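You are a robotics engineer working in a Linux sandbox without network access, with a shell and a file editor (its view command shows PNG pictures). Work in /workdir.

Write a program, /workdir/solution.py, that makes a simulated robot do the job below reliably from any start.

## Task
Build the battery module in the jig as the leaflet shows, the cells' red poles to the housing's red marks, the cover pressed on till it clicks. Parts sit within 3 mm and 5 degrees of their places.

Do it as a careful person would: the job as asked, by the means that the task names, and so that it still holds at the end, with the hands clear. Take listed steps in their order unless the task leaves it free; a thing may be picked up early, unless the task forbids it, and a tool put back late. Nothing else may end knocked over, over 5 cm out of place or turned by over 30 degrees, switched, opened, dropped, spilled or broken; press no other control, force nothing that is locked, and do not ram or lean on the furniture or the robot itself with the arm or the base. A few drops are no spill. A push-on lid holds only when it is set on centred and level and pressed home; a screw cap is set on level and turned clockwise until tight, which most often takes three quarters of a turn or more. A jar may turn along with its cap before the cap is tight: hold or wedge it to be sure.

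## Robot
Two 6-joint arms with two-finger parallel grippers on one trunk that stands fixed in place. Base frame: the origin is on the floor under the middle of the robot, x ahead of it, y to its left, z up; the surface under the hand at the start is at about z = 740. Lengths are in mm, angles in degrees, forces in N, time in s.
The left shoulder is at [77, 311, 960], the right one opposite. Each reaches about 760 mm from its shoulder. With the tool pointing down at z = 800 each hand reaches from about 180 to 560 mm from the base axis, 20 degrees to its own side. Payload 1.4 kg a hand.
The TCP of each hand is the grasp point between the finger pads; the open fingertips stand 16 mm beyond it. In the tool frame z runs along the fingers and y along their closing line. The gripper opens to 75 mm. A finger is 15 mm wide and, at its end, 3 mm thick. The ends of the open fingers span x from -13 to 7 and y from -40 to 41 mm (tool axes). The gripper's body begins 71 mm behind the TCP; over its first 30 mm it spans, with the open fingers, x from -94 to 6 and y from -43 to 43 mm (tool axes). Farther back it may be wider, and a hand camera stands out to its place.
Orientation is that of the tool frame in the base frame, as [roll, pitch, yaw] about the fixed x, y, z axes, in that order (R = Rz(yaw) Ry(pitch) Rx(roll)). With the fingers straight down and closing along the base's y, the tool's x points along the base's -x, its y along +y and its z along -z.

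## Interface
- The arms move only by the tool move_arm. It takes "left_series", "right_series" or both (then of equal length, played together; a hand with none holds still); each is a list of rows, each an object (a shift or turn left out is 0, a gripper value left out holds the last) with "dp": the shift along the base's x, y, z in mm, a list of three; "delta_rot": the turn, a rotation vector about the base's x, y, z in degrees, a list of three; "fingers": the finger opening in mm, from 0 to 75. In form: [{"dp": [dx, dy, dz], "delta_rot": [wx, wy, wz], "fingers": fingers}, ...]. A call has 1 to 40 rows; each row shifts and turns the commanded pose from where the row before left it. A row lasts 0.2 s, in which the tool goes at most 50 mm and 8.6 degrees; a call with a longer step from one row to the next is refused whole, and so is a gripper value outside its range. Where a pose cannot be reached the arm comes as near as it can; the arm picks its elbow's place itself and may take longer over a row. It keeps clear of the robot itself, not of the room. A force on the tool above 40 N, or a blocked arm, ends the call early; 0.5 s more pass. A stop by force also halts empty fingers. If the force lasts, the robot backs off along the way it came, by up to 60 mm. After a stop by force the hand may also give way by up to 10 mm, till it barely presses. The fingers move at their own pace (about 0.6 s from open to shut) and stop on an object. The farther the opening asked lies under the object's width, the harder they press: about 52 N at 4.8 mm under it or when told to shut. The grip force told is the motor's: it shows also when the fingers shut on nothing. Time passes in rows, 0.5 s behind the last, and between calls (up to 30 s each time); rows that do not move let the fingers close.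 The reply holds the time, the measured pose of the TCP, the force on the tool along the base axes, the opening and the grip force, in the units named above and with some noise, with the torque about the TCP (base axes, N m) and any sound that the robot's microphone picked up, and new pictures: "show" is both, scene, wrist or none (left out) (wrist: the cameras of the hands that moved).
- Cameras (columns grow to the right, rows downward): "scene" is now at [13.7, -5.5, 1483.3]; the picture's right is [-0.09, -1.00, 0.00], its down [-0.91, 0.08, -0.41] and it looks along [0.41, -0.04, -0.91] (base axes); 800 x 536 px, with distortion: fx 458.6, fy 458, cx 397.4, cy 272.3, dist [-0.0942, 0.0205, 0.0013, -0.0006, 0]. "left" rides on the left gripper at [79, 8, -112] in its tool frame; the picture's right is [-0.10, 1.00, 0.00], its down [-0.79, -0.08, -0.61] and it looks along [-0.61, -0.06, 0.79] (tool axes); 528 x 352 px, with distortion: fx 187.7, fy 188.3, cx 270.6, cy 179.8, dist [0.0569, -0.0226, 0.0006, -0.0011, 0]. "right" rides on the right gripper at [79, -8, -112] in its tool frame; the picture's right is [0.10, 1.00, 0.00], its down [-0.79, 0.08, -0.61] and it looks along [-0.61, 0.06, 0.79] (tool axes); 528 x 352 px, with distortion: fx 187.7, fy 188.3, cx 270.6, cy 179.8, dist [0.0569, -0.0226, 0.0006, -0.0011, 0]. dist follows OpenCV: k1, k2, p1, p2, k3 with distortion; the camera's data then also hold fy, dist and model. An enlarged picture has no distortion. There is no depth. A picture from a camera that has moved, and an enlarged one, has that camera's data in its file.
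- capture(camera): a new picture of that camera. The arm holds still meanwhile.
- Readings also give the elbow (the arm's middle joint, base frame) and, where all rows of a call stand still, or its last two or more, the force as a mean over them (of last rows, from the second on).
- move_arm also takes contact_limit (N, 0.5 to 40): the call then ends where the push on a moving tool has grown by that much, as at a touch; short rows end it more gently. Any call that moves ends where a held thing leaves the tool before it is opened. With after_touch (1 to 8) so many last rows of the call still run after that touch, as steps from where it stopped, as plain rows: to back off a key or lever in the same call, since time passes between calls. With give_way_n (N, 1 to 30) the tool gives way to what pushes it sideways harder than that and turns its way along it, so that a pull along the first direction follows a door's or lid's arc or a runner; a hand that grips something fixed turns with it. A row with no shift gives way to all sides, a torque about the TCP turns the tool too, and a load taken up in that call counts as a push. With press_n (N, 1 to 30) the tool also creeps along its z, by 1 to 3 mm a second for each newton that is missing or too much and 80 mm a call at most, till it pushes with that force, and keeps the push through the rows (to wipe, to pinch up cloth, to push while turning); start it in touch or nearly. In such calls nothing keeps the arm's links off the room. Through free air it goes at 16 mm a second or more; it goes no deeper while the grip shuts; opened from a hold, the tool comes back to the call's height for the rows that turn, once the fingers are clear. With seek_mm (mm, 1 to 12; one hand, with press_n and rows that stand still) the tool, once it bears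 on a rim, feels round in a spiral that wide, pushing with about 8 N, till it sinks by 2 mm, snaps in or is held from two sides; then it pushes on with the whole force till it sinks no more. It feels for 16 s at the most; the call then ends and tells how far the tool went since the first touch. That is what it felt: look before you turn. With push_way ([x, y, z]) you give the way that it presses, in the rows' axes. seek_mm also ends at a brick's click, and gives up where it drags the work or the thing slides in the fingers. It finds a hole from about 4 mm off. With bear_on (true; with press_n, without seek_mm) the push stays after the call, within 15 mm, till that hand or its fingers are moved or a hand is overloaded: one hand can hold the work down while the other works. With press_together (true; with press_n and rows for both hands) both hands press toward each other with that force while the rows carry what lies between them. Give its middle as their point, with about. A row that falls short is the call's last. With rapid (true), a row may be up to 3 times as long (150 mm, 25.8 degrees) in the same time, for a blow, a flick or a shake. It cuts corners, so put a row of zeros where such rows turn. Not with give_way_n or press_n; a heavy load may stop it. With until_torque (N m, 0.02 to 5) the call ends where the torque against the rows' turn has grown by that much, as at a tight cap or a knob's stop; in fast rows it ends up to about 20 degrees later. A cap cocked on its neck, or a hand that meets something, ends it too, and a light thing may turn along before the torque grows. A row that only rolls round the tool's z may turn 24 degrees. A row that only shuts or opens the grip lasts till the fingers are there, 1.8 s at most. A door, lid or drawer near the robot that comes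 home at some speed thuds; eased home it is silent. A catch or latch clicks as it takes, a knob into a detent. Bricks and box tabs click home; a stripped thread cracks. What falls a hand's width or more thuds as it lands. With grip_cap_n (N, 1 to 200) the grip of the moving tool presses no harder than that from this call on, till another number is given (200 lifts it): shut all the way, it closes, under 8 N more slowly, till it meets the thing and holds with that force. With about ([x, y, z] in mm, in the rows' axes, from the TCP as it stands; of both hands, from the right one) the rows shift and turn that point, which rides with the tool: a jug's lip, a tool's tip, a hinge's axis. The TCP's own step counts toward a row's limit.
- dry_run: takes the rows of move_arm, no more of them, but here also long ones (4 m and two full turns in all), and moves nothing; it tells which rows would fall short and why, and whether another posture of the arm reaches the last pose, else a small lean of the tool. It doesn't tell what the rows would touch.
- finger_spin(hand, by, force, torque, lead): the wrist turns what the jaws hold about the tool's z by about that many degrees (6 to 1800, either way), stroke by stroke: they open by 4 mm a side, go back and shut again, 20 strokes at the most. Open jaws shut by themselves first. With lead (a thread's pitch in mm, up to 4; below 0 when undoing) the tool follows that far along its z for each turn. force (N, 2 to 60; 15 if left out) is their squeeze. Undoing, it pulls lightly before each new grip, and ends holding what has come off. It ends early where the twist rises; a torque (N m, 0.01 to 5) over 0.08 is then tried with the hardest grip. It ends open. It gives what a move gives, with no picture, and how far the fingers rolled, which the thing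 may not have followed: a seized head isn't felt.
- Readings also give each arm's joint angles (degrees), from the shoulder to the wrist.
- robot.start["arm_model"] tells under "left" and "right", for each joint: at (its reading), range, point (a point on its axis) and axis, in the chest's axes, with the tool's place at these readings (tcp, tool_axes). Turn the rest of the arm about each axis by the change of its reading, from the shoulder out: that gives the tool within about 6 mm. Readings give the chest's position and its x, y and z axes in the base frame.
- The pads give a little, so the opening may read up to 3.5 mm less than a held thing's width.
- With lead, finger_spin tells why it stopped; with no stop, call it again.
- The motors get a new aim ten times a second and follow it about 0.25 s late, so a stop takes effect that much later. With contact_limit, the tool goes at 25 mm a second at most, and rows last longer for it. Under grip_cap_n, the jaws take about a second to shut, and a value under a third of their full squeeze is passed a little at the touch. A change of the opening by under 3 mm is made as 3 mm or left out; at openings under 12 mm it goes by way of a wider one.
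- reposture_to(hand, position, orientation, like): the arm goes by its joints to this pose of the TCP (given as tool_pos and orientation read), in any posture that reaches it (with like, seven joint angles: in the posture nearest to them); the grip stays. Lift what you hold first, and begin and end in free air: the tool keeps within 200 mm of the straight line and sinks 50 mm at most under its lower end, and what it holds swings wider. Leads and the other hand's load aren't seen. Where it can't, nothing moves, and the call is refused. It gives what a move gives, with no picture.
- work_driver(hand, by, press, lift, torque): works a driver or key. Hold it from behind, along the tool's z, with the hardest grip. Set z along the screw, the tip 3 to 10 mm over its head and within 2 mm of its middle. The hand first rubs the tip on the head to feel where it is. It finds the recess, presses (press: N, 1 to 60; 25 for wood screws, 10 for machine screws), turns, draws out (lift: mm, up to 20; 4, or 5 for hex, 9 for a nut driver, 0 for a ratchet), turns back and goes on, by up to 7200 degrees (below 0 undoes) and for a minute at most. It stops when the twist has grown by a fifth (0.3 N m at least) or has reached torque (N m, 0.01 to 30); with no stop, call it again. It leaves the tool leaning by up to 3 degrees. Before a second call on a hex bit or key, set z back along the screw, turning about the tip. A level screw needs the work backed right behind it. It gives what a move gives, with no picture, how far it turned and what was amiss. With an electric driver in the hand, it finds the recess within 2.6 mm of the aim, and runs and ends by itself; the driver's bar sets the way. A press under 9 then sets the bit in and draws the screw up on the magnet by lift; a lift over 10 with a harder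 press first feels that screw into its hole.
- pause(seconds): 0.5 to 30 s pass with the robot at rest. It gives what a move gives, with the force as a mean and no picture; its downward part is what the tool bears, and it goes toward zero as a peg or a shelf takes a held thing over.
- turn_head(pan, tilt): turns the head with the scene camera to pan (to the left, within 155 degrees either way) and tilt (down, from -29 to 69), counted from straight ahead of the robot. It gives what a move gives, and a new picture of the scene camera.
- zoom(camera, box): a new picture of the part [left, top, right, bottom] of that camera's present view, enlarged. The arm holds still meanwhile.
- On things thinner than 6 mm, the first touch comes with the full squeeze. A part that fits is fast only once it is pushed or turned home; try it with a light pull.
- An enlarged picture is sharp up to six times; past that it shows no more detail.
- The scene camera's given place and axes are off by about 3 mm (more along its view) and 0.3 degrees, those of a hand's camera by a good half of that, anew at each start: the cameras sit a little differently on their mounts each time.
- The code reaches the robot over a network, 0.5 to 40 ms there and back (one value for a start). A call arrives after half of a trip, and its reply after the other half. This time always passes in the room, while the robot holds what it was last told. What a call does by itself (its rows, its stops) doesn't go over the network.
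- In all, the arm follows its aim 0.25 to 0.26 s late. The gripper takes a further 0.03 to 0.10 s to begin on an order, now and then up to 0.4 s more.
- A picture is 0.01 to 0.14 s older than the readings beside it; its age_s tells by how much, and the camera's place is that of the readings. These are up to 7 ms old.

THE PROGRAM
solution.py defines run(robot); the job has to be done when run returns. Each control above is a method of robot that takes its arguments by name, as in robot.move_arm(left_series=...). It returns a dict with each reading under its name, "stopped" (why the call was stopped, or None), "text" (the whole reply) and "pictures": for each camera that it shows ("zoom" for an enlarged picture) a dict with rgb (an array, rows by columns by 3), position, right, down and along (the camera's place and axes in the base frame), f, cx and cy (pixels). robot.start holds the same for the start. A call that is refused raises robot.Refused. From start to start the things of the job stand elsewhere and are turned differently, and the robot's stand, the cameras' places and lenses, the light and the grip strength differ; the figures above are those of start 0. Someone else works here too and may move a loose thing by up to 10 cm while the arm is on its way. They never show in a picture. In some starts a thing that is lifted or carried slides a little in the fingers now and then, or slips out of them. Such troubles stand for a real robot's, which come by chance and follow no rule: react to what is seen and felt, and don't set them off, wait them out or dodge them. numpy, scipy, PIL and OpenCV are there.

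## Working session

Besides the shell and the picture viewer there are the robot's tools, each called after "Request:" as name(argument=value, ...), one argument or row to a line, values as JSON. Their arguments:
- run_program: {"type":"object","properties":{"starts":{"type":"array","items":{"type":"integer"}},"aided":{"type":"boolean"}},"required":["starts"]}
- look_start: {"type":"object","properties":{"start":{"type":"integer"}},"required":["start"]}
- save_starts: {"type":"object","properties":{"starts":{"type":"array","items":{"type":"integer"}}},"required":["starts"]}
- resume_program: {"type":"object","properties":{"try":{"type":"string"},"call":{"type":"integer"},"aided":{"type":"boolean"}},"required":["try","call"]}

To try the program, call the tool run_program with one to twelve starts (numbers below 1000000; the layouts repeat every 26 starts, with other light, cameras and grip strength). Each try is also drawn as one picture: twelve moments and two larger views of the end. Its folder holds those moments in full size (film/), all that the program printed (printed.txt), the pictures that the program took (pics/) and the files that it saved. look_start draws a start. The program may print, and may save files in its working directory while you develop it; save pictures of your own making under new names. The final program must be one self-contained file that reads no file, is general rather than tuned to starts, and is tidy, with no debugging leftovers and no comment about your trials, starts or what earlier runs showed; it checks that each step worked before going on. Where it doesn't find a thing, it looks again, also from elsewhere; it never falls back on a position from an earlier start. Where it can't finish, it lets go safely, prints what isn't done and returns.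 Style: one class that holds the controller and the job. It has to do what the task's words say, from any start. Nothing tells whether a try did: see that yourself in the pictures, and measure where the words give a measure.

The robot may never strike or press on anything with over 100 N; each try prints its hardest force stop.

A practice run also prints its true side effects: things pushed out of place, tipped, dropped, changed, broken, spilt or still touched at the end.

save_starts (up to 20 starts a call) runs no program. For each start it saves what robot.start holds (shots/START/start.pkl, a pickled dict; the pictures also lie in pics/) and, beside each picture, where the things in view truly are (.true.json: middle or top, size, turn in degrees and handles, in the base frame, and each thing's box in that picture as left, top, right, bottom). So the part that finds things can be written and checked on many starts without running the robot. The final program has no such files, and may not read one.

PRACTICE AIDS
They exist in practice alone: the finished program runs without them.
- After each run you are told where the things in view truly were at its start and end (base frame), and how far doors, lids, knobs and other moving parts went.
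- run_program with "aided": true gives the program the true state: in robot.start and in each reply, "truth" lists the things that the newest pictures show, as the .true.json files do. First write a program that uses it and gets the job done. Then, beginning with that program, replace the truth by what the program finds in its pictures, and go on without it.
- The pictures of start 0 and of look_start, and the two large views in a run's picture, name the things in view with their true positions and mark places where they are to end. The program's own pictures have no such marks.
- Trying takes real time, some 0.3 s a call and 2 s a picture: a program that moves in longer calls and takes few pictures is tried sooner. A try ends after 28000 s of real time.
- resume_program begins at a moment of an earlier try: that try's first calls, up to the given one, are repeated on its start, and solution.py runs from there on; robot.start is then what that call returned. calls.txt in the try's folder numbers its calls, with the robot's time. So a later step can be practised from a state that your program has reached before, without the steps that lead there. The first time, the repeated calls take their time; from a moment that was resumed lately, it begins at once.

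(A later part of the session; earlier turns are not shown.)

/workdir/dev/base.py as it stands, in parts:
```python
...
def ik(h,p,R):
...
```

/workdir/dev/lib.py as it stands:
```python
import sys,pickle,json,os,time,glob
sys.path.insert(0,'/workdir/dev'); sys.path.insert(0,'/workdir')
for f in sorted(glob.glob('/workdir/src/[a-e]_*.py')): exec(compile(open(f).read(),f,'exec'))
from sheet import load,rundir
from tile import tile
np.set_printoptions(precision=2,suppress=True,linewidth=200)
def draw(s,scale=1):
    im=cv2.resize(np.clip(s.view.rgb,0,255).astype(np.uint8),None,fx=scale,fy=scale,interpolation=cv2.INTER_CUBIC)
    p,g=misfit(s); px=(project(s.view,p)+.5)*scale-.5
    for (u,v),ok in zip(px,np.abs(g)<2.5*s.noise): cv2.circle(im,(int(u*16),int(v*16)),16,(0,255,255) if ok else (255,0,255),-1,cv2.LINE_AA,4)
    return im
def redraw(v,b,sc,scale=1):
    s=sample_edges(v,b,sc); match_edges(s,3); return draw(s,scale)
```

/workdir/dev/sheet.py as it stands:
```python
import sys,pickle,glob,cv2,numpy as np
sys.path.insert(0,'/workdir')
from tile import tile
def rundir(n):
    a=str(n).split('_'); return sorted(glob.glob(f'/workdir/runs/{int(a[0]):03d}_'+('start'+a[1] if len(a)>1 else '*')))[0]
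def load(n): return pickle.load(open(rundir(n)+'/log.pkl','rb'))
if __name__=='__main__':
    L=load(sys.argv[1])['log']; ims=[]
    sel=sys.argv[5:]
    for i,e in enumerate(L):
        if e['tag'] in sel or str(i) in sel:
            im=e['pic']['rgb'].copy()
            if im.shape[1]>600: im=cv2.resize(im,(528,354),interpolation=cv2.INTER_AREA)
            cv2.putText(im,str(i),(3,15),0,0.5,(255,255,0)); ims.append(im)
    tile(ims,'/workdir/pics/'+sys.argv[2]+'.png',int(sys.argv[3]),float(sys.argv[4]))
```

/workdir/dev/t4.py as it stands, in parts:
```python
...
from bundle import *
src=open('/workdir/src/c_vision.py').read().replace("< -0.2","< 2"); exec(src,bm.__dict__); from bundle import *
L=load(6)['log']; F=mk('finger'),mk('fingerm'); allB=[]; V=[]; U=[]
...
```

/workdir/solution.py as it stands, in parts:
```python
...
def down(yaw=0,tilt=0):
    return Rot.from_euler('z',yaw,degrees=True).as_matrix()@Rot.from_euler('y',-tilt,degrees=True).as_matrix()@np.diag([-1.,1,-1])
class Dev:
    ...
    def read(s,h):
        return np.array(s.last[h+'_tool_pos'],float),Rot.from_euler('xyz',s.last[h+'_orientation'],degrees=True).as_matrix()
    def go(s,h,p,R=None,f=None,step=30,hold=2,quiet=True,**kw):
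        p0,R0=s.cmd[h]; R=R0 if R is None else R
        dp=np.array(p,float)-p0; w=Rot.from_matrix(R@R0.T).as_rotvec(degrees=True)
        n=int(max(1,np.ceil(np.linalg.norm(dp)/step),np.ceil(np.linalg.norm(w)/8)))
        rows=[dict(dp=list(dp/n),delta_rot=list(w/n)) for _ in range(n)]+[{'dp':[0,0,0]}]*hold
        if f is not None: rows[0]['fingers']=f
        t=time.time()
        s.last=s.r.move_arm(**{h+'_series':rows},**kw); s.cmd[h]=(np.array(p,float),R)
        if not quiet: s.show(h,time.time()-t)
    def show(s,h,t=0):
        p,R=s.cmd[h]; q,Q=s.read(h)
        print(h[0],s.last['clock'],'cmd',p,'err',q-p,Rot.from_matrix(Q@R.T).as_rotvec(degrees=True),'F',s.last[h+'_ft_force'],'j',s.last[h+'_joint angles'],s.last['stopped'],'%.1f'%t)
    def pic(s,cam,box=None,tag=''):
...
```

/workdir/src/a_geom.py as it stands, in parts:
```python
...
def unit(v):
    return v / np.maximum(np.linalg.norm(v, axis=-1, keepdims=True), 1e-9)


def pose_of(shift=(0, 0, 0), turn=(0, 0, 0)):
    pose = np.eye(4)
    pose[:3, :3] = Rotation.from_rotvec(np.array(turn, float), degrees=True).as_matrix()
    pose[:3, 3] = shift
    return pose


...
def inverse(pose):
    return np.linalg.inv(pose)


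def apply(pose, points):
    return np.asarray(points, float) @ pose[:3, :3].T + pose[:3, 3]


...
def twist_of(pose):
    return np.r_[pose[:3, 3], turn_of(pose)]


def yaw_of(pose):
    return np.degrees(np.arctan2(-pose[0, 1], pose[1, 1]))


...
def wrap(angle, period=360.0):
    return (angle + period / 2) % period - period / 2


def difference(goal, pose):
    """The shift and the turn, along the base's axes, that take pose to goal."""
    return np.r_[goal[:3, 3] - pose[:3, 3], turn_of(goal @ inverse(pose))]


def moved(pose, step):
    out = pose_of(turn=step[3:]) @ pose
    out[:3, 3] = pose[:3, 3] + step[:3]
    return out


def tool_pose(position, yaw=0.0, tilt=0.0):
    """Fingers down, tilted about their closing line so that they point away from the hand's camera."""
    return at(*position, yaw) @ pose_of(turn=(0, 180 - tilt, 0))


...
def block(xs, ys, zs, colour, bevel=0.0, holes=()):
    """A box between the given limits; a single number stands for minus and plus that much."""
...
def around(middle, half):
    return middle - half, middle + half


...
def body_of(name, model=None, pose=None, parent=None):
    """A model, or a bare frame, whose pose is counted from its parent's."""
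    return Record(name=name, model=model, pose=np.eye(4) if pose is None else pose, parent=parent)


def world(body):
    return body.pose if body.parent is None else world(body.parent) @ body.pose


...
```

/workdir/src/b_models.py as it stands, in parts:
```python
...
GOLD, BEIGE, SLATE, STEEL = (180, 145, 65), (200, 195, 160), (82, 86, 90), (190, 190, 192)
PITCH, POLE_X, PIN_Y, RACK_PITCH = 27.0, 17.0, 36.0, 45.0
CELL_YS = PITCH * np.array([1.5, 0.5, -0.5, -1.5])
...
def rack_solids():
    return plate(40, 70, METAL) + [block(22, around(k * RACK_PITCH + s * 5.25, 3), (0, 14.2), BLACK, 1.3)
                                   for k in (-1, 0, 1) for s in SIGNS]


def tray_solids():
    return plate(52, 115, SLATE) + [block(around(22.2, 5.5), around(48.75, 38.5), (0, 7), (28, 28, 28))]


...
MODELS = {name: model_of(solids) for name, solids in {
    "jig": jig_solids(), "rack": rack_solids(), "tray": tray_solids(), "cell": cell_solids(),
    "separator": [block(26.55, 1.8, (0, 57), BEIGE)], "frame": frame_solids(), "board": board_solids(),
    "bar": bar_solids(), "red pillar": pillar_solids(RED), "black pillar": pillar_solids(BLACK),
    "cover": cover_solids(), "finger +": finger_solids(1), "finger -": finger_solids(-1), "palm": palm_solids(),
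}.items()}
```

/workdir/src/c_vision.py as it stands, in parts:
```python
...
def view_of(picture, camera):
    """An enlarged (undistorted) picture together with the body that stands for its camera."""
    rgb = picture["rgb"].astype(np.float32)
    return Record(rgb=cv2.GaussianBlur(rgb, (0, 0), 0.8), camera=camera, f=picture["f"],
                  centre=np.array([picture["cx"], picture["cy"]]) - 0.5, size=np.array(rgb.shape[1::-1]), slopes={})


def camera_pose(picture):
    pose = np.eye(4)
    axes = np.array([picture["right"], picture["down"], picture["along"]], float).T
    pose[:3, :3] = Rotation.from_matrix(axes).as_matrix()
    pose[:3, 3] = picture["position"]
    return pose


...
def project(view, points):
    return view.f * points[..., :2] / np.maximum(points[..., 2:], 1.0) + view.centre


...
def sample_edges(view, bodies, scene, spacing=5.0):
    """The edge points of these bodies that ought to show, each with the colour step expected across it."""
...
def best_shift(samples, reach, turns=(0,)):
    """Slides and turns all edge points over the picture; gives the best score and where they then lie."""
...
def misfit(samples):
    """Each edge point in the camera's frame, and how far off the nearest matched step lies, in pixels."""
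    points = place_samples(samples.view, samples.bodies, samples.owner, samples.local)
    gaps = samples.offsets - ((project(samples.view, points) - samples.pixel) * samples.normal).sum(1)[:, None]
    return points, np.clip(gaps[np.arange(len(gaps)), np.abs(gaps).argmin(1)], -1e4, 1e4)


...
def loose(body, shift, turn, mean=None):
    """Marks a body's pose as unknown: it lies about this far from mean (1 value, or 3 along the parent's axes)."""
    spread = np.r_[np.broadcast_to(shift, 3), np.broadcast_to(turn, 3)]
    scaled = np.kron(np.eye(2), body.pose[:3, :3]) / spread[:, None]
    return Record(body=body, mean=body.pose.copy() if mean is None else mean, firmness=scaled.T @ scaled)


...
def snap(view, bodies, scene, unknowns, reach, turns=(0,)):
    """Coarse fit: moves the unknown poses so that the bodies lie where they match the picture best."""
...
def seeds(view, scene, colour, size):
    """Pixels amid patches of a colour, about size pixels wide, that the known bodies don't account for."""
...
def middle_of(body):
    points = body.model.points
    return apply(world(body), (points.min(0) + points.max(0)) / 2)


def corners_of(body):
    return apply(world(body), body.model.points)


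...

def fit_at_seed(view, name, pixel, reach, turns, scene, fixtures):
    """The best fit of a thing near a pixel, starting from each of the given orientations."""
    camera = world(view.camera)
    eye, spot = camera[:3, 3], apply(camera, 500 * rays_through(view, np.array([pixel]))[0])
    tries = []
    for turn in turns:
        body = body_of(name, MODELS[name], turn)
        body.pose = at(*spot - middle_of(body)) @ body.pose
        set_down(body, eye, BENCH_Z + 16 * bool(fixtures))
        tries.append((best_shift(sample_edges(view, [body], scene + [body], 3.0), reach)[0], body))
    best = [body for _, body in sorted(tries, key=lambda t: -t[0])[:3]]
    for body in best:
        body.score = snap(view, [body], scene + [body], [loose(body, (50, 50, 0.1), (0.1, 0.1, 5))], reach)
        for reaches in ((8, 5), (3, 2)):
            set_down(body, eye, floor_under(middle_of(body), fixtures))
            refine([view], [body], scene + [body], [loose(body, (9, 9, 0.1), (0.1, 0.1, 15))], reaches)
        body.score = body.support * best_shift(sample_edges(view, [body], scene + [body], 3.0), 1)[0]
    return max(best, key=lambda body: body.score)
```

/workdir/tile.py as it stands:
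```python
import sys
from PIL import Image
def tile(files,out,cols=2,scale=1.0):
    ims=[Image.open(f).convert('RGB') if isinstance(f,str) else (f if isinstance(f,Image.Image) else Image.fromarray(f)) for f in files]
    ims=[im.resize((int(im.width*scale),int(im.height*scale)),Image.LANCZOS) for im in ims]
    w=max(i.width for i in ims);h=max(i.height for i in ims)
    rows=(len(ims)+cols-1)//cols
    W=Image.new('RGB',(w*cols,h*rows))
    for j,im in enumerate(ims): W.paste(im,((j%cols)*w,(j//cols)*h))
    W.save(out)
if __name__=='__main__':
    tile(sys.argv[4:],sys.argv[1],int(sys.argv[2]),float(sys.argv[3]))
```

```bash
cd /workdir && python - <<'E'
import pickle
s=pickle.load(open('shots/0/start.pkl','rb')); print(s['arm_model']['right'])
E
cat > src/d_arm.py <<'E'
# ---------------------------------------------------------------------------- the arms' geometry

SHOULDER = np.array([60.0, -300.0, 960.0])  # of the right arm; the left arm is its mirror image
SHOULDER_OUT, UPPER_ARM, FOREARM, WRIST = 20.0, 264.0, 252.24, 74.0
WRIST_TO_TOOL = np.array([44.2, 0.0, 166.2])
FINGER_TIP = 15.0


def mirrored(side, pose):
    flip = np.diag([1.0, -1.0, 1.0, 1.0])
    return pose if side == "right" else flip @ pose @ flip


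def joints_of(side, pose):
    """The joint angles that put the tool at a pose; the elbow's is zero when the arm is stretched."""
    pose = mirrored(side, pose)
    x, z = pose[:3, 0], pose[:3, 2]
    wrist = apply(pose, -WRIST_TO_TOOL) - SHOULDER
    out = unit(wrist * (1, 1, 0))
    pitch = np.arctan2(z @ out, z[2]) % (2 * np.pi)
    far, high = wrist @ out - SHOULDER_OUT - WRIST * np.sin(pitch), wrist[2] - WRIST * np.cos(pitch)
    elbow = np.arccos(np.clip((far ** 2 + high ** 2 - UPPER_ARM ** 2 - FOREARM ** 2) / (2 * UPPER_ARM * FOREARM), -1, 1))
    shoulder = np.arctan2(far, high) - np.arctan2(FOREARM * np.sin(elbow), UPPER_ARM + FOREARM * np.cos(elbow))
    unrolled = out * np.cos(pitch) - UP * np.sin(pitch)
    return np.degrees([np.arctan2(out[1], out[0]), shoulder, elbow, pitch - shoulder - elbow,
                       np.arcsin(z @ np.cross(UP, out)), np.arctan2(np.cross(unrolled, x) @ z, unrolled @ x)])


def tool_at(side, joints):
    swing, shoulder, elbow, bend, aside, roll = joints
    pose = at(*SHOULDER, swing) @ at(x=SHOULDER_OUT)
    for angle, length in ((shoulder, UPPER_ARM), (elbow, FOREARM), (bend, WRIST)):
        pose = pose @ pose_of(turn=(0, angle, 0)) @ at(z=length)
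    return mirrored(side, pose @ pose_of(turn=(-aside, 0, 0)) @ at(yaw=roll) @ at(*WRIST_TO_TOOL))


def joint_margin(joints):
    """How far the joints are from the ends of the ranges in which the arm moves well."""
    low, high = np.array([-70, -60, 16, -85, -80, -113]), np.array([85, 100, 145, 85, 80, 113])
    return min((joints - low).min(), (high - joints).min())


def likeness(a, b, width):
    return np.exp(-0.5 * ((a[..., None, :] - b) ** 2).sum(-1) / width ** 2)


def joint_errors(arm, joints):
    """How far the true joint angles lie from these readings, going by what the pictures have shown so far."""
    if not arm.sightings:
        return np.zeros(6)
    postures, errors = (np.array(column) for column in zip(*arm.sightings))
    basis = likeness(np.array([joints, postures[-1]]), postures, 120)
    smooth, latest = basis @ arm.weights
    return smooth + likeness(joints, postures[-1:], 30) * (errors[-1] - latest)


def note_sighting(arm):
    """Records where the tool was seen to be at the present readings."""
    joints = joints_of(arm.side, arm.read)
    others = [s for s in arm.sightings if np.linalg.norm(s[0] - joints) > 6]
    arm.sightings = others + [(joints, joints_of(arm.side, arm.tool.pose) - joints)]
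    postures, errors = (np.array(column) for column in zip(*arm.sightings))
    arm.weights = np.linalg.solve(likeness(postures, postures, 120) + 0.02 * np.eye(len(postures)), errors)


def true_pose(arm):
    joints = joints_of(arm.side, arm.read)
    return tool_at(arm.side, joints + joint_errors(arm, joints))


def joints_for(arm, pose):
    """The joint readings at which the tool truly has this pose."""
    true = joints_of(arm.side, pose)
    joints = true
    for _ in range(3):
        joints = true - joint_errors(arm, joints)
    return joints


def reach_margin(arm, pose):
    return min(joint_margin(joints_for(arm, pose)), joints_of(arm.side, pose)[2] - 14)


def leaned(side, pose, angle):
    """The tool turned about its fingertips so that it points farther away from the shoulder."""
    out = unit((pose[:3, 3] - mirrored(side, at(*SHOULDER))[:3, 3]) * (1, 1, 0))
    return moved(pose @ at(z=FINGER_TIP), np.r_[0, 0, 0, angle * np.cross(out, UP)]) @ at(z=-FINGER_TIP)


def within_reach(arm, pose):
    """The pose, leaned as little as the arm needs to reach it."""
    best = (-np.inf, pose)
    for angle in sorted(range(-30, 62, 2), key=abs):
        option = leaned(arm.side, pose, angle)
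        margin = reach_margin(arm, option)
        if margin >= 0:
            return option
        if margin > best[0]:
            best = (margin, option)
    return best[1]


def line(start, end, pace):
    """Evenly spaced poses from start, which is left out, to end, at most pace mm or 7 degrees apart."""
    step = difference(end, start)
    count = int(max(np.linalg.norm(step[:3]) / pace, np.linalg.norm(step[3:]) / 7)) + 1
    return [moved(start, step * (k + 1) / count) for k in range(count)]


def raised(pose, height):
    return at(z=height) @ pose


def surface_points(name, spacing=5.0):
    """Points along all edges of a model."""
    ends = MODELS[name].points[MODELS[name].edges]
    return np.vstack([np.linspace(a, b, int(np.linalg.norm(b - a) / spacing) + 2) for a, b in ends])


FINGER_POINTS, PALM_POINTS = surface_points("finger +"), surface_points("palm", 15.0)


def hand_points(pose, opening):
    finger = FINGER_POINTS + (0, opening / 2, 0)
    return apply(pose, np.vstack([finger, finger * (1, -1, 1), PALM_POINTS]))


def clearance(points, bodies, enough=15.0):
    """About how far these points keep from the bench and from the bodies, up to enough."""
    gap = min(enough, points[:, 2].min() - BENCH_Z)
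    for body in bodies:
        local, corners = apply(inverse(world(body)), points), body.model.points
        local = local[((local > corners.min(0) - gap) & (local < corners.max(0) + gap)).all(1)]
        if len(local):
            gap = min(gap, *((local @ part.planes[:, :3].T + part.planes[:, 3]).max(1).min()
                             for part in body.model.solids))
    return gap
E
cd dev && python - <<'E'
from lib import *
import base
for side in ('left','right'):
    T=tool_pose((450,-30,850),40,20); q=joints_of(side,T); print(q,base.ik(side,T[:3,3],T[:3,:3]),difference(tool_at(side,q),T))
def grip(tip,yaw,tilt): return tool_pose(tip,yaw,tilt)@at(z=-15)
J=at(515,-50,748); arms={s:Record(side=s,sightings=[]) for s in ('left','right')}
B=[body_of('jig',MODELS['jig'],J)]
def add(n,p): B.append(body_of(n,MODELS[n],J@p))
def test(n,side,tip,yaw,tilts,w,up):
    print(n,tip,yaw,*['| t%d c%.1f/%.1f m%.0f/%.0f'%(t,clearance(hand_points(J@grip(tip,yaw,t),w-2),B),clearance(hand_points(J@grip(tip,yaw,t),w+5),B),reach_margin(arms[side],J@grip(tip,yaw,t)),reach_margin(arms[side],raised(J@grip(tip,yaw,t),up))) for t in tilts])
test('c1','right',(0,42,61),90,(30,35,40),54,50); add('cell',at(0,40.5,4))
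test('c4','right',(0,-35.5,61),90,(8,12,16),54,50); add('cell',at(0,-40.5,4))
test('c2','right',(0,16,61),90,(24,28,32),54,50); add('cell',at(0,13.5,4))
test('c3','right',(0,-11.5,61),90,(20,24,28),54,50); add('cell',at(0,-13.5,4))
for y in (27,0,-27): test('sep','left',(0,y,83),0,(35,40,45,50,55),3.6,60)
test('frame','right',(-26.5,0,82),90,(10,15,20,25),3,35); add('frame',at(0,0,76))
test('board','right',(0,16,84),0,(15,20,25,30),22,35); add('board',at(0,0,79))
for x,y in ((17,27),(17,-27),(-17,0)):
    test('bar','right',(x+1,y,87),0,(15,20,25,30),11,30); add('bar',at(x,y,79))
for yaw in (90,60,0):
    test('red','right',(-17,41,99),yaw,(15,25,35,40),13.6,30);test('black','right',(-17,-40,99),yaw,(5,10,15,25),13.6,30)
test('cover','right',(4,0,110),0,(25,30,45,60,65),46,75)
E
```

```text
{'at': [-34.54, 4.52, 0.0, 98.0, 77.59, 90.57, -33.91], 'range': [[-148.0, 173.0], [-88.0, 118.0], [0.0, 0.0], [2.0, 175.0], [-88.0, 88.0], [2.0, 178.0], [-118.0, 118.0]], 'point': [[60.0, -300.0, -40.9], [76.5, -311.3, 0.0], [76.5, -311.3, 0.0], [93.6, -323.1, 263.2], [301.4, -466.1, 268.6], [333.8, -488.5, 194.6], [301.0, -466.3, 159.3]], 'axis': [[0.0, 0.0, 1.0], [0.567, 0.8237, 0.0], [0.0, 0.0, 0.0], [0.567, 0.8237, 0.0], [0.567, 0.8237, 0.0], [-0.8237, 0.567, 0.002], [-0.0073, -0.0071, -0.9999]], 'slides': [False, False, False, False, False, False, False], 'tcp': [256.0, -466.8, 28.7], 'tool_axes': [[-0.9999, 0.011, 0.0072], [0.011, 0.9999, -0.0072], [-0.0073, -0.0071, -0.9999]]}
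[ 41.94  61.82  25.78  89.47 -19.79  81.43] [ 41.94  61.82  39.54  75.71 109.79  81.43] [ 0. -0. -0. -0. -0. -0.]
[34.52 40.52 65.56 54.01  1.87 -5.15] [34.52 40.52 79.32 40.25 88.13 -5.15] [-0.  0.  0. -0.  0.  0.]
c1 (0, 42, 61) 90 | t30 c1.5/2.0 m19/8 | t35 c4.6/4.6 m25/15 | t40 c5.7/5.7 m30/21
c4 (0, -35.5, 61) 90 | t8 c2.2/2.2 m2/-12 | t12 c-0.5/1.8 m6/-5 | t16 c-1.7/1.7 m10/-1
c2 (0, 16, 61) 90 | t24 c5.3/5.3 m14/3 | t28 c6.4/6.4 m18/8 | t32 c7.6/7.6 m22/12
c3 (0, -11.5, 61) 90 | t20 c3.6/3.6 m12/1 | t24 c2.5/2.5 m15/5 | t28 c1.3/2.4 m19/9
sep (0, 27, 83) 0 | t35 c4.0/3.0 m37/25 | t40 c3.6/2.8 m44/34 | t45 c3.2/2.5 m43/43 | t50 c2.8/1.8 m42/42 | t55 c2.4/2.0 m41/41
sep (0, 0, 83) 0 | t35 c4.0/3.0 m27/15 | t40 c3.6/2.8 m36/27 | t45 c3.2/2.5 m41/37 | t50 c2.8/1.8 m40/40 | t55 c2.4/2.0 m38/38
sep (0, -27, 83) 0 | t35 c4.0/3.0 m13/-16 | t40 c3.6/2.8 m25/13 | t45 c3.2/2.5 m34/26 | t50 c2.8/1.8 m37/35 | t55 c2.4/2.0 m36/36
frame (-26.5, 0, 82) 90 | t10 c2.9/2.5 m3/-6 | t15 c2.4/1.6 m8/1 | t20 c1.9/1.1 m14/6 | t25 c1.9/0.7 m18/11
board (0, 16, 84) 0 | t15 c3.9/2.5 m6/-6 | t20 c3.4/2.5 m18/10 | t25 c2.9/2.4 m27/20 | t30 c2.4/2.4 m36/30
bar (18, 27, 87) 0 | t15 c2.2/-0.0 m-16/-16 | t20 c2.5/-0.1 m7/-7 | t25 c1.5/-0.1 m21/15 | t30 c0.9/-0.1 m32/26
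bar (18, -27, 87) 0 | t15 c2.2/-0.0 m8/-0 | t20 c2.7/-0.1 m19/13 | t25 c3.2/-0.1 m29/23 | t30 c3.4/-0.1 m39/33
bar (-16, 0, 87) 0 | t15 c2.8/-0.0 m13/6 | t20 c2.4/-0.1 m23/16 | t25 c1.8/-0.1 m31/25 | t30 c1.2/-0.1 m40/34
red (-17, 41, 99) 90 | t15 c5.3/5.3 m-8/-16 | t25 c5.7/5.7 m10/3 | t35 c6.3/6.3 m22/16 | t40 c6.7/6.7 m28/22
black (-17, -40, 99) 90 | t5 c5.1/5.1 m-4/-12 | t10 c4.7/4.7 m2/-5 | t15 c4.5/4.5 m6/-0 | t25 c4.1/4.1 m14/8
red (-17, 41, 99) 60 | t15 c2.0/0.7 m3/-10 | t25 c2.4/1.7 m26/20 | t35 c3.3/2.7 m45/39 | t40 c3.8/3.2 m53/48
black (-17, -40, 99) 60 | t5 c2.6/0.9 m-5/-16 | t10 c2.6/0.9 m6/-1 | t15 c1.9/1.0 m15/8 | t25 c0.8/-0.2 m30/25
red (-17, 41, 99) 0 | t15 c2.3/-0.7 m2/-16 | t25 c2.3/-0.7 m23/17 | t35 c2.3/-1.2 m41/35 | t40 c1.9/-1.2 m46/43
black (-17, -40, 99) 0 | t5 c3.8/0.3 m-6/-19 | t10 c3.3/0.3 m6/-1 | t15 c3.3/0.3 m16/10 | t25 c3.3/0.1 m34/28
cover (4, 0, 110) 0 | t25 c14.7/14.7 m24/6 | t30 c14.9/14.9 m33/17 | t45 c13.6/13.6 m50/44 | t60 c12.5/12.5 m46/47 | t65 c12.2/12.2 m42/46
```

```bash
cd /workdir && sed -i 's/np.array(\[-70, -60, 16, -85, -80, -113\]), np.array(\[85, 100, 145, 85, 80, 113\])/np.array([-70, -60, 16, -71, -80, -113]), np.array([85, 100, 145, 99, 80, 113])/' src/d_arm.py && python - <<'E'
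s=open('src/c_vision.py').read()
s=s.replace('''        body.score = body.support * best_shift(sample_edges(view, [body], scene + [body], 3.0), 1)[0]
''','''        pixels = project(view, apply(inverse(camera), corners_of(body)))
        in_view = ((pixels > 0) & (pixels < view.size)).all(1).mean()
        body.score = in_view * body.support * best_shift(sample_edges(view, [body], scene + [body], 3.0), 1)[0]
''')
open('src/c_vision.py','w').write(s)
s=open('src/b_models.py').read()
s=s.replace('''def tray_solids''','''def separator_solids(y=0.0):
    return [block(26.55, around(y, 1.8), (0, 57), BEIGE)]


def tray_solids''')
s=s.replace('''"separator": [block(26.55, 1.8, (0, 57), BEIGE)]''','''"full rack": sum((separator_solids(k * RACK_PITCH) for k in (-1, 0, 1)), rack_solids()),
    "separator": separator_solids()''')
open('src/b_models.py','w').write(s)
E
cat > src/e_plan.py <<'E'
# ------------------------------------------------------------------------------ the leaflet's steps

def grip_of(side, tips, yaw, tilt, width):
    """A way to hold a part: the hand, the tool's pose in the part's frame, and the width between the fingers."""
    return Record(side=side, pose=tool_pose(tips, yaw, tilt) @ at(z=-FINGER_TIP), width=width)


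def kind_of(count, colour, patch, period=360, spare=16, ferry=()):
    """A kind of thing: how many there are, the colour and the size of the patch by which it is spotted,
    the turn after which it looks the same, how much wider the fingers open round it, and grips to shift it with."""
    return Record(count=count, colour=colour, patch=patch, period=period, spare=spare, ferry=ferry)


SIDES = ("left", "right")
KINDS = {
    "jig": kind_of(1, "yellow", 25),
    "cell": kind_of(4, "blue", 40, spare=20, ferry=[
        grip_of(side, (0, 0, 53), yaw, tilt, 54 if yaw % 180 else 22)
        for side in SIDES for yaw in (0, 180, 90, -90) for tilt in (10, 25, 40)]),
    "tray": kind_of(1, "slate", 180),
    "full rack": kind_of(1, "pale", 100, 180),
    "cover": kind_of(1, "pale", 80, spare=22),
    "frame": kind_of(1, "pale", 60, 180, spare=14),
    "red pillar": kind_of(1, "red", 18, 15),
    "black pillar": kind_of(1, "black", 18, 15),
    "bar": kind_of(3, "red", 20, 180),
    "board": kind_of(1, "pale", 18),
    "separator": kind_of(3, "pale", 30, 180),
}


def step_of(label, name, place, grips, gate, on=(), entry=((0, 0, 25),), release=10, slack=0.6):
    """A part's place in the jig's frame, and how it gets there. The close fit begins gate mm above the place.
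    It fits onto the parts of the steps named in on. Entry lists way points, counted from the gate.
    The fingers let go by opening release mm wider than the part, and slack is how well it must be lined up."""
    return Record(label=label, name=name, place=place, grips=grips, gate=gate, on=on, entry=entry,
                  release=release, slack=slack)


def cell_step(number, grip_y, tilt):
    y, turn = CELL_YS[number - 1], 0 if number % 2 else 180
    off_wall = -4 * np.sign(y) * (abs(y) > PITCH)
    grip = grip_of("right", apply(at(yaw=turn), (0, grip_y, 57)), 90 + turn, tilt, 54)
    return step_of(f"cell {number}", "cell", at(0, y, 4, turn), [grip], 40,
                   entry=((-75, off_wall, 14), (0, off_wall, 14)))


def cells(*numbers):
    return [f"cell {number}" for number in numbers]


STEPS = [cell_step(1, 1.5, 36), cell_step(4, 5, 10), cell_step(2, 2.5, 26), cell_step(3, 2, 20)]
STEPS += [step_of(f"separator {k}", "separator", at(0, (2 - k) * PITCH, 16), [grip_of("left", (0, 0, 45), 0, 42, 3.6)],
                  60, cells(k, k + 1), release=5, slack=0.5) for k in (1, 2, 3)]
STEPS += [step_of("frame", "frame", at(z=76), [grip_of("right", (-26.5, 0, 5), 90, 15, 3)], 26, cells(1, 2, 3, 4)),
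          step_of("board", "board", at(z=79), [grip_of("right", (1, 16, 5), 0, 20, 22)], 8, ["frame"], ((0, 0, 35),))]
STEPS += [step_of(f"bar {k}", "bar", at(x, (2 - k) * PITCH, 79), [grip_of("right", (1, 0, 8), 0, 25, 11)],
                  10, cells(k, k + 1), ((0, 0, 35),), release=3) for k, x in ((1, POLE_X), (3, POLE_X), (2, -POLE_X))]
STEPS += [step_of(name, name, at(-POLE_X, CELL_YS[k - 1], 79), [grip_of("right", (0, 2, 18), 90, tilt, 13.6)],
                  10, cells(k), ((0, 0, 35),)) for name, k, tilt in (("red pillar", 1, 36), ("black pillar", 4, 10))]
STEPS += [step_of("cover", "cover", at(z=44), [grip_of("right", (7, 0, 67), 0, tilt, 46) for tilt in range(35, 71, 5)],
                  68)]
E
cat > src/f_job.py <<'E'
# ------------------------------------------------------------------------------------ the job

class Setback(Exception):
    """A step didn't go as planned; it may be tried again."""


class ModuleBuilder:
    PARK = tool_pose((280, -410, 900), 0, 15)
    HEAD_TILT = 52
    CLEAR_Z = BENCH_Z + 135

    def __init__(self, robot):
        self.robot = robot
        self.reply = robot.start
        self.lenses = dict(robot.start["pictures"])
        self.things = []
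        self.fixtures = []
        self.placed = {}
        self.jig = None
        self.arms = {side: self.new_arm(side) for side in SIDES}
        self.take_readings(robot.start)
        for arm in self.arms.values():
            arm.aim = arm.read
            arm.camera.pose = inverse(arm.read) @ camera_pose(self.lenses[arm.side])

    @staticmethod
    def new_arm(side):
        tool = body_of("tool")
        hand = [body_of(name, MODELS[name], parent=tool) for name in ("finger +", "finger -", "palm")]
        return Record(side=side, tool=tool, hand=hand, camera=body_of(side, parent=tool), held=None,
                      sightings=[], lag=np.zeros(6), parked=False)

    # ---- moving

    def take_readings(self, reply):
        self.reply = reply
        for side, arm in self.arms.items():
            turn = Rotation.from_euler("xyz", reply[side + "_orientation"], degrees=True)
            arm.read = pose_of(reply[side + "_tool_pos"], turn.as_rotvec(degrees=True))
            arm.tool.pose = true_pose(arm)
            arm.opening = reply[side + "_width"]
            arm.hand[0].pose, arm.hand[1].pose = at(y=arm.opening / 2), at(y=-arm.opening / 2)

    def send(self, arm, aims, fingers=None, **options):
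        """Takes the arm's command through these poses, one to a row."""
        arm.parked = False
        for first in range(0, len(aims), 40):
            rows = []
            for aim in aims[first:first + 40]:
                step, arm.aim = difference(aim, arm.aim), aim
                rows.append({"dp": step[:3].tolist(), "delta_rot": step[3:].tolist()})
            if fingers is not None:
                rows[0]["fingers"] = float(np.clip(fingers, 0, 75))
            self.take_readings(self.robot.move_arm(**{arm.side + "_series": rows}, **options))
            if self.reply["stopped"]:
                arm.aim = moved(arm.read, -arm.lag)
                raise Setback(f"the {arm.side} arm stopped: {self.reply['stopped']}")

    @staticmethod
    def aim_for(arm, pose):
        return moved(tool_at(arm.side, joints_for(arm, within_reach(arm, pose))), -arm.lag)

    def follow(self, arm, aims, pace, **options):
        rows = []
        for aim in aims:
            rows += line(rows[-1] if rows else arm.aim, aim, pace)
        self.send(arm, rows, **options)

    def glide(self, arm, pose, pace=8.0, **options):
        """Moves the tool in a straight line."""
        self.follow(arm, [self.aim_for(arm, p) for p in line(arm.tool.pose, pose, 25)], pace, **options)

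    def set_fingers(self, arm, opening, **options):
        self.send(arm, [arm.aim] * 2, opening, **options)

    def settle(self, arm, pose, run_up=8.0, swing=0.7):
        """Comes down to a pose with every joint running the same way each time, so that friction repeats."""
        start = self.aim_for(arm, raised(pose, run_up))
        end = self.aim_for(arm, pose)
        joints = joints_of(arm.side, start)
        way = np.sign(joints_of(arm.side, raised(start, -1)) - joints)
        back = np.r_[swing, way[1:4] * (0.4, 0.6, 1.4), 1.5, 1.5]
        self.follow(arm, [start] + [tool_at(arm.side, joints - back * share) for share in (1, 1, 0.66, 0.33, 0)]
                    + line(start, end, 5), 15)
        surprise = difference(arm.read, arm.aim) - arm.lag
        arm.lag = arm.lag + surprise - np.clip(0.4 * surprise, -0.4, 0.4)

    def travel(self, arm, goal, fingers=None):
        """Goes up, across above everything on the bench, keeping away from the leaflet at its back, and down."""
        start = arm.tool.pose
        load = apply(arm.held.pose, arm.held.model.points) if arm.held else np.zeros((0, 3))
        bulk = np.vstack([hand_points(np.eye(4), 75), load])
        first, last = (within_reach(arm, raised(p, max(0, self.CLEAR_Z - apply(p, bulk)[:, 2].min())))
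                       for p in (start, goal))
        back = self.jig.pose[0, 3] + 50 if self.jig else np.inf
        corners = np.array([first[:3, 3], first[:3, 3], last[:3, 3], last[:3, 3]])
        if abs(first[1, 3] - last[1, 3]) > 110:
            corners[1:3, 0] = np.minimum(corners[1:3, 0], back)
        gone = np.r_[0, np.cumsum(np.linalg.norm(np.diff(corners, axis=0), axis=1) + 1e-3)]
        postures = joints_of(arm.side, first), joints_of(arm.side, last)
        count = int(max(gone[-1] / 25, np.abs(postures[1] - postures[0]).max() / 6)) + 2
        across = [tool_at(arm.side, joints) for joints in np.linspace(*postures, count)]
        for pose, far in zip(across, np.linspace(0, gone[-1], count)):
            pose[:3, 3] = [np.interp(far, gone, column) for column in corners.T]
        poses = line(start, first, 20) + across[1:] + line(last, goal, 20)
        self.follow(arm, [self.aim_for(arm, pose) for pose in poses], 35, fingers=fingers)

    def park(self, *arms):
        for arm in arms:
            if not arm.parked:
                self.travel(arm, mirrored(arm.side, self.PARK), 75)
                arm.parked = True

    # ---- looking

    def scene(self):
        return self.things + [body for arm in self.arms.values() for body in arm.hand]

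    def turn_head(self, pan, tilt):
        reply = self.robot.turn_head(pan=pan, tilt=tilt)
        self.take_readings(reply)
        self.lenses["scene"] = reply["pictures"]["scene"]

    def head(self):
        return body_of("scene", pose=camera_pose(self.lenses["scene"]))

    def zoom(self, camera, point, radius):
        """An enlarged picture that reaches radius mm to either side of a point."""
        lens = self.lenses[camera.name]
        size = np.array(lens["rgb"].shape[1::-1])
        seen = apply(inverse(world(camera)), point)
        depth = max(seen[2], 40)
        flat = np.clip(seen[:2] / depth, -1.3, 1.3)
        bulge = 1 + lens["dist"][0] * (flat @ flat) + lens["dist"][1] * (flat @ flat) ** 2
        half = size * min(0.5, radius / depth * lens["f"] / size[0])
        middle = np.clip(flat * bulge * lens["f"] + (lens["cx"], lens["cy"]), half, size - half)
        reply = self.robot.zoom(camera=camera.name, box=np.r_[middle - half, middle + half].tolist())
        return view_of(reply["pictures"]["zoom"], camera)

    def calibrate(self, arm):
        """Finds how the hand's camera sits on its mount, from the fingers that it sees."""
        view = self.zoom(arm.camera, arm.tool.pose[:3, 3], 95)
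        refine([view], arm.hand[:2], arm.hand[:2], [loose(arm.camera, 1.5, 0.1)])

    def overview(self):
        return [self.zoom(self.head(), (520, y, BENCH_Z), 360) for y in (230, -230)]

    def search(self, name, views, count):
        """Up to count things of a kind, besides those already known."""
        kind, fits = KINDS[name], []
        turns = [at(yaw=yaw) for yaw in range(0, kind.period, 15)]
        for view in views:
            scale = view.f / 900
            reach = scale * (8 + 0.3 * np.ptp(MODELS[name].points, axis=0).max())
            for pixel in seeds(view, self.scene(), kind.colour, kind.patch * scale):
                fits.append(fit_at_seed(view, name, pixel, reach, turns, self.scene(), self.fixtures))
        found = []
        for body in sorted(fits, key=lambda fit: -fit.score):
            apart = all(np.linalg.norm(middle_of(body) - middle_of(other)) > 14 for other in found)
            if body.score > 0.15 and apart and len(found) < count:
                self.things.append(body)
                if self.confirm(body):
                    found.append(body)
                else:
                    self.forget(body)
        return found

    def forget(self, body):
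        self.things = [thing for thing in self.things if thing is not body]

    def confirm(self, body):
        """Takes a close look from the head at a thing that stands on its own; tells whether it is there."""
        view = self.zoom(self.head(), middle_of(body), 150)
        unknowns = [loose(body, (5, 5, 0.1), (1, 0.1, 8))]
        snap(view, [body], self.scene(), unknowns, 12)
        refine([view], [body], self.scene(), unknowns)
        return body.support > 0.5 and body.shown >= 10

    def near(self, point, distance):
        return [body for body in self.things
                if body.parent is None and np.linalg.norm(corners_of(body) - point, axis=1).min() < distance]

    def look(self, arm, point, doubt, target=None, from_head=False):
        """Finds where the tool truly is, which may be doubt mm off, by the things round a point.
        The target, and the part in the hand, are found anew as well."""
        views = [self.zoom(arm.camera, point, 85 + 4 * doubt)]
        scene, bodies = self.scene(), self.near(point, 90 + 4 * doubt)
        scale = views[0].f / np.linalg.norm(point - world(arm.camera)[:3, 3])
        unknowns = [loose(arm.tool, doubt / 2, doubt / 4)]
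        if arm.held:
            in_hand = loose(arm.held, (2, 0.5, 2), (1.5, 5, 1.5))
            snap(views[0], [arm.held], scene, [in_hand], 20, (-3, 0, 3))
        snap(views[0], bodies, scene, unknowns, 1.6 * doubt * scale, np.array([-1, 0, 1]) * doubt / 4)
        if doubt > 4:
            refine(views, bodies, scene, unknowns, (20, 12))
        if target:
            unknowns.append(loose(target, (3, 3, 0.3), (1, 1, 5)))
            snap(views[0], [target], scene, unknowns[1:], 5 * scale, (-4, 0, 4))
        if from_head:
            views.append(self.zoom(self.head(), point, 125))
            unknowns.append(loose(views[1].camera, 2, 0.2))
        if arm.held:
            bodies.append(arm.held)
            unknowns.append(in_hand)
        refine(views, bodies, scene, unknowns)
        note_sighting(arm)

    def survey(self):
        self.park(*self.arms.values())
        self.turn_head(0, self.HEAD_TILT)
        for arm in self.arms.values():
            self.calibrate(arm)
        views = self.overview()
        for name, kind in KINDS.items():
            if name == "separator":
                continue
            for body in self.search(name, views, kind.count):
                if name in ("jig", "tray", "full rack"):
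                    self.fixtures.append(body)
                if name == "jig":
                    self.jig = body
                if name == "full rack":
                    body.model = MODELS["rack"]
                    sheets = [body_of("separator", MODELS["separator"], body.pose @ at(y=k * RACK_PITCH)) for k in (-1, 0, 1)]
                    self.things += sheets

    # ---- planning

    def grip_merit(self, part, pose, grip):
        """How much room, in the joints and round the hand, a grip on a part with this pose leaves; below 0, none."""
        arm, tool = self.arms[grip.side], pose @ grip.pose
        margin = min(reach_margin(arm, tool), reach_margin(arm, raised(tool, 25)) + 3, 15)
        if margin < 0:
            return margin
        others = [body for body in self.things if body is not part and body.name not in ("tray", "full rack")]
        points = hand_points(tool, grip.width + KINDS[part.name].spare)
        return min(margin, 1.5 * (clearance(points[points[:, 2] > BENCH_Z + 15], others) - 3))

    def best_grip(self, part, pose, grips):
        options = [(self.grip_merit(part, pose @ at(yaw=turn), grip) - 0.1 * k, pose @ at(yaw=turn), grip)
                   for k, grip in enumerate(grips) for turn in range(0, 360, KINDS[part.name].period)]
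        return max(options, key=lambda option: option[0])

    def plan_ferry(self, part, step):
        """A grip and a free spot with which the part can be set down so that its step's grip can take it."""
        grips = [(self.grip_merit(part, part.pose, grip), grip) for grip in KINDS[part.name].ferry]
        others = [body for body in self.things if body is not part]
        best = (0, None, None)
        for x, y, yaw in product((-140, -175), (0, -50, 50), range(0, 360, 30)):
            spot = at(*apply(self.jig.pose, (x, y, 0))[:2], BENCH_Z, yaw)
            if any(np.linalg.norm(corners_of(body)[:, :2] - spot[:2, 3], axis=1).min() < 60 for body in others):
                continue
            onward = self.best_grip(part, spot, step.grips)[0]
            for merit, grip in grips:
                if min(merit, onward) > best[0]:
                    merit = min(merit, onward, self.grip_merit(part, spot, grip))
                    merit -= 0.01 * abs(wrap(yaw - yaw_of(part.pose)))
                    if merit > best[0]:
                        best = (merit, grip, spot)
        return best

    # ---- handling

    def pick(self, part, grip):
        arm = self.arms[grip.side]
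        self.park(*(other for other in self.arms.values() if other is not arm))
        tips = apply(part.pose @ grip.pose, (0, 0, FINGER_TIP))
        above = corners_of(part)[:, 2].max() - tips[2] + 8
        self.travel(arm, raised(part.pose @ grip.pose, above + 25), grip.width + KINDS[part.name].spare)
        self.look(arm, middle_of(part), 14, part)
        for height in (above, 0, 0, 0):
            if part.support < 0.45:
                raise Setback(f"the {part.name} is no longer where it was seen")
            if height:
                self.settle(arm, raised(part.pose @ grip.pose, height))
            else:
                error = difference(within_reach(arm, part.pose @ grip.pose), arm.tool.pose)
                if np.abs(error[:3]).max() < 1.2:
                    break
                self.follow(arm, [moved(arm.aim, error)], 5)
            self.look(arm, middle_of(part), 4, part)
        in_hand = inverse(arm.tool.pose) @ part.pose
        self.set_fingers(arm, 0)
        if not grip.width - 4.5 < arm.opening < grip.width + 2.5:
            raise Setback(f"the fingers didn't close on the {part.name}")
        arm.held, part.parent, part.pose = part, arm.tool, centred(in_hand, grip)
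        self.glide(arm, raised(arm.tool.pose, 25), 5)
        self.look(arm, middle_of(part), 4)
        return arm

    def let_go(self, arm, opening):
        part, arm.held = arm.held, None
        part.pose, part.parent = world(part), None
        self.set_fingers(arm, opening)
        self.glide(arm, raised(arm.tool.pose, 35), 5)

    def ferry(self, part, grip, spot):
        arm = self.pick(part, grip)
        self.travel(arm, raised(spot, 25) @ inverse(part.pose))
        self.look(arm, middle_of(part), 10, from_head=True)
        self.settle(arm, raised(spot, 8) @ inverse(part.pose))
        self.look(arm, middle_of(part), 4, from_head=True)
        for _ in range(5):
            self.follow(arm, [raised(arm.aim, -3)], 2)
        self.let_go(arm, grip.width + KINDS[part.name].spare)
        part.pose = spot
        self.park(arm)
        self.confirm(part)

    def place_of(self, step):
        """Where a part belongs, going by where the parts that it fits onto truly are."""
        nominal = self.jig.pose @ step.place
        shifts = [difference(self.placed[s.label].pose @ inverse(s.place) @ step.place, nominal)
                  for s in STEPS if s.label in step.on]
        return moved(nominal, np.mean(shifts, axis=0) * (1, 1, 0, 0, 0, 1)) if shifts else nominal

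    def insert(self, arm, step, grip):
        part, place = arm.held, self.place_of(step)
        for k, (x, y, z) in enumerate(step.entry):
            pose = moved(place, np.r_[self.jig.pose[:3, :3] @ (x, y, z + step.gate), 0, 0, 0]) @ inverse(part.pose)
            (self.glide if k else self.travel)(arm, pose)
            self.look(arm, middle_of(part) if k else (middle_of(part) + middle_of(self.jig)) / 2, 4 if k else 12, from_head=True)
        for _ in range(6):
            self.settle(arm, raised(place, step.gate + 4) @ inverse(part.pose))
            self.look(arm, world(part)[:3, 3], 3, from_head=True)
            error = difference(place, world(part))
            print("   line up", error)
            if np.abs(error[:2]).max() < step.slack and np.abs(error[3:]).max() < 0.8:
                break
        for _ in range(12):
            self.follow(arm, [moved(arm.aim, np.r_[0.7 * error[:2], max(error[2] - 3, -8), 0.5 * error[3:]])], 3)
            self.look(arm, middle_of(part), 3, from_head=True)
            error = difference(place, world(part))
            strain = difference(arm.read, arm.aim) - arm.lag
            print("   lower", error, "strain", strain, self.reply[arm.side + "_ft_force"])
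            if strain[2] > 6:
                break
        self.let_go(arm, grip.width + step.release)
        self.placed[step.label] = part

    def do_step(self, step):
        free = [body for body in self.things if body.name == step.name and all(body is not p for p in self.placed.values())]
        part = min(free, key=lambda body: np.linalg.norm(body.pose[:2, 3] - apply(self.jig.pose, (-140, 0, 0))[:2]))
        merit, pose, grip = self.best_grip(part, part.pose, step.grips)
        if merit < 6:
            better, ferry_grip, spot = self.plan_ferry(part, step)
            if ferry_grip and better > merit:
                self.ferry(part, ferry_grip, spot)
                merit, pose, grip = self.best_grip(part, part.pose, step.grips)
        part.pose = pose
        self.insert(self.pick(part, grip), step, grip)

    def build(self):
        self.survey()
        for step in STEPS:
            self.do_step(step)
        self.park(*self.arms.values())


def centred(in_hand, grip):
    """A part's pose in the hand once the closing fingers have squared it up and centred it between them."""
    across = in_hand[:3, :3] @ grip.pose[:3, 1]
    touch = apply(in_hand @ grip.pose, (0, 0, FINGER_TIP - 5))
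    squaring = Rotation.align_vectors([(0, 1, 0)], [across])[0].as_rotvec(degrees=True)
    return pose_of(touch * (1, 0, 1), squaring) @ at(*-touch) @ in_hand


def run(robot):
    ModuleBuilder(robot).build()
E
cat > dev/hook.py <<'E'


# ======================================================================== DEV HOOKS
import pickle, time, os, traceback, sys
np.set_printoptions(precision=1,suppress=True,linewidth=220)
_refine=refine; _N=[0]; _ON=[True]
def _draw(s):
    im=np.clip(s.view.rgb,0,255); im=(255*(im/255)**.75).astype(np.uint8)
    p,g=misfit(s); px=project(s.view,p)
    for (u,v),ok in zip(px,np.abs(g)<2.5*s.noise): cv2.circle(im,(int(u*16),int(v*16)),14,(0,255,255) if ok else (255,0,255),-1,cv2.LINE_AA,4)
    if s.view.camera.name!='scene': im=im[::-1,::-1]
    else: im=im[:,130:670]
    return cv2.resize(im,(int(im.shape[1]*354/im.shape[0]),354),interpolation=cv2.INTER_AREA)
class _P(pickle.Pickler):
    def persistent_id(s,o):
        if type(o) is Record:
            for k,m in MODELS.items():
                if o is m: return k
class _U(pickle.Unpickler):
    def persistent_load(s,k): return MODELS[k]
def refine(views,bodies,scene,unknowns,reaches=(12,6,3)):
    S=_refine(views,bodies,scene,unknowns,reaches)
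    who=sys._getframe(1).f_code.co_name
    if reaches[-1]<=3 and who not in('fit_at_seed',):
        _N[0]+=1; os.makedirs('v',exist_ok=True)
        im=np.ascontiguousarray(np.hstack([_draw(s) for s in S])); cv2.putText(im,str(_N[0]),(3,15),0,.5,(255,255,0))
        cv2.imwrite('v/%d.jpg'%_N[0],im[...,::-1])
        if KEEP:
            vs=[Record(**{**vars(v),'rgb':cv2.imencode('.jpg',v.rgb.round().astype(np.uint8),[1,96,cv2.IMWRITE_JPEG_SAMPLING_FACTOR,cv2.IMWRITE_JPEG_SAMPLING_FACTOR_444])[1],'slopes':{}}) for v in views]
            _P(open('v/%d.pkl'%_N[0],'wb')).dump((vs,bodies,scene,unknowns))
        log('      #%d'%_N[0],who,' '.join('%s:%.2f/%d'%(b.name[:4]+('*' if b.parent else ''),b.support,b.shown) for b in bodies if b.shown>3),'|',*['%s%s'%(u.body.name[:4],difference(u.body.pose,u.mean)) for u in unknowns[:3] if u.body.name!='scene'],*['%s%s'%(u.body.name[:4],difference(u.body.pose,u.mean)) for u in unknowns[3:] if u.body.parent])
    return S
_print=print; _LOG=[]
def log(*a):
    with open('log.txt','a') as f: _print(*a,file=f)
def print(*a):
    log(*a)
    if not str(a[0]).startswith(' '): _print(*a)
class _R:
    def __init__(s,r,n): s.r=r; s.n=n; s.start=r.start; s.Refused=r.Refused
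    def __getattr__(s,k):
        def f(**kw):
            s.n+=1; r=getattr(s.r,k)(**kw)
            if k=='move_arm':
                h='left' if 'left_series' in kw else 'right'
                extra=[l for l in r['text'].split('\n') if l and not l.startswith(('left_','right_','clock','chest','head'))]
                log('     c%d'%s.n,sys._getframe(2).f_code.co_name,sys._getframe(3).f_code.co_name,h[0],len(kw[h+'_series']),np.array(r[h+'_tool_pos']),'F',np.array(r[h+'_ft_force']),'w',r[h+'_width'],r[h+'_grip_force'],r['stopped'] or '',*extra)
            return r
        return f
class Dev(ModuleBuilder):
    def survey(s):
        if RESUME:
            import base64,io,zlib
            d=_U(io.BytesIO(zlib.decompress(base64.b64decode(RESUME)))).load(); s.robot.n=d.pop('n'); vars(s).update(d)
        else: super().survey()
        for b in s.things: log('  ',b.name,twist_of(b.pose))
    def do_step(s,step):
        if step.label in s.placed: return
        if step.label==UNTIL: raise KeyboardInterrupt
        a=s.arms['right']; p=a.parked; s.send(a,[a.aim]); a.parked=p
        d={k:v for k,v in vars(s).items() if k not in('robot','reply')}; d['n']=s.robot.n
        d['lenses']={k:{**v,'rgb':np.zeros(v['rgb'].shape[:2]+(0,))} for k,v in s.lenses.items()}
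        _P(open('state_%s.pkl'%step.label.replace(' ',''),'wb')).dump(d)
        log('==',step.label,'call',s.robot.n,'t',int(time.time()-_T0))
        return super().do_step(step)
_T0=time.time()
def run(robot):
    d=Dev(_R(robot,0))
    try: d.build()
    except KeyboardInterrupt: d.park(*d.arms.values())
    except Exception: print(traceback.format_exc()[-900:])
    log('real',time.time()-_T0)
E
cat > mk.py <<'E'
"""mk.py final | dev [until=label] [from=RUN_START:label] [keep=0]"""
import sys,glob,base64,zlib,re
sys.path.insert(0,'/workdir/dev')
from sheet import rundir
src='\n\n'.join(open(f).read() for f in sorted(glob.glob('/workdir/src/[a-f]_*.py')))
if sys.argv[1]!='final':
    o=dict(a.split('=') for a in sys.argv[2:]); res=''
    if 'from' in o:
        r,l=o['from'].split(':'); res=base64.b64encode(zlib.compress(open(rundir(r)+'/state_%s.pkl'%l.replace(' ',''),'rb').read())).decode()
        print(rundir(r),[x for x in open(rundir(r)+'/log.txt') if x.startswith('== '+l)])
    src+=open('/workdir/dev/hook.py').read()+'UNTIL=%r\nKEEP=%s\nRESUME=%r\n'%(o.get('until'),o.get('keep',1),res)
    if 'extra' in o: src+=open(o['extra']).read()
compile(src,'s','exec'); open('/workdir/solution.py','w').write(src)
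E
cat > v.py <<'E'
"""v.py RUN cols scale n n n"""
import sys; sys.path.insert(0,'/workdir/dev')
from sheet import *
tile([rundir(sys.argv[1])+'/v/%s.jpg'%n for n in sys.argv[4:]],'/workdir/pics/a.png',int(sys.argv[2]),float(sys.argv[3]))
E
python mk.py dev "until=cell 4" && python -c "import solution"; df -h /workdir | tail -1
```

```text
/dev/vda        252G  2.0G   80G   3% /
```

Request:
run_program(
  starts=[0],
)

```text
start 0: the program ran to its end; ended at 73 s after 72 calls; force stops 0; side effects: none; picture: runs/010_start0/film.png
truly, at the start (base frame, mm): prismatic cell middle [519.0, 278.0, 783.0], turned -116.0 degrees; prismatic cell middle [395.0, 202.0, 783.0], turned -117.0 degrees; prismatic cell middle [371.0, 62.0, 783.0], turned -69.0 degrees; prismatic cell middle [461.0, 120.0, 783.0], turned -109.0 degrees; cell separator middle [620.0, 231.0, 777.0], turned -90.0 degrees; cell separator middle [620.0, 184.0, 777.0], turned -90.0 degrees; cell separator middle [620.0, 139.0, 777.0], turned -90.0 degrees; pole frame middle [630.0, -196.0, 746.0], turned -92.0 degrees; sense board middle [529.0, -245.0, 762.0], turned -90.0 degrees; bus bar middle [490.0, -237.0, 757.0], turned -91.0 degrees; bus bar middle [479.0, -295.0, 757.0], turned -90.0 degrees; bus bar middle [482.0, -361.0, 757.0], turned -93.0 degrees; red terminal pillar middle [529.0, -330.0, 764.0], turned -90.0 degrees; black terminal pillar middle [529.0, -380.0, 764.0], turned -90.0 degrees; vented cover middle [693.0, -406.0, 777.0], turned -74.0 degrees
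truly, at the end (base frame, mm): prismatic cell middle [519.0, 278.0, 783.0], turned -116.0 degrees; prismatic cell middle [395.0, 202.0, 783.0], turned -117.0 degrees; prismatic cell middle [516.0, -9.0, 795.0], turned -90.0 degrees; prismatic cell middle [461.0, 120.0, 783.0], turned -109.0 degrees; cell separator middle [620.0, 231.0, 777.0], turned -90.0 degrees; cell separator middle [620.0, 184.0, 777.0], turned -90.0 degrees; cell separator middle [620.0, 139.0, 777.0], turned -90.0 degrees; pole frame middle [630.0, -196.0, 746.0], turned -92.0 degrees; sense board middle [529.0, -245.0, 762.0], turned -90.0 degrees; bus bar middle [490.0, -237.0, 757.0], turned -91.0 degrees; bus bar middle [479.0, -295.0, 757.0], turned -90.0 degrees; bus bar middle [482.0, -361.0, 757.0], turned -93.0 degrees; red terminal pillar middle [529.0, -330.0, 764.0], turned -90.0 degrees; black terminal pillar middle [529.0, -380.0, 764.0], turned -90.0 degrees; vented cover middle [693.0, -406.0, 777.0], turned -74.0 degrees; four-cell housing middle [515.0, -50.0, 799.0], turned -90.0 degrees
```

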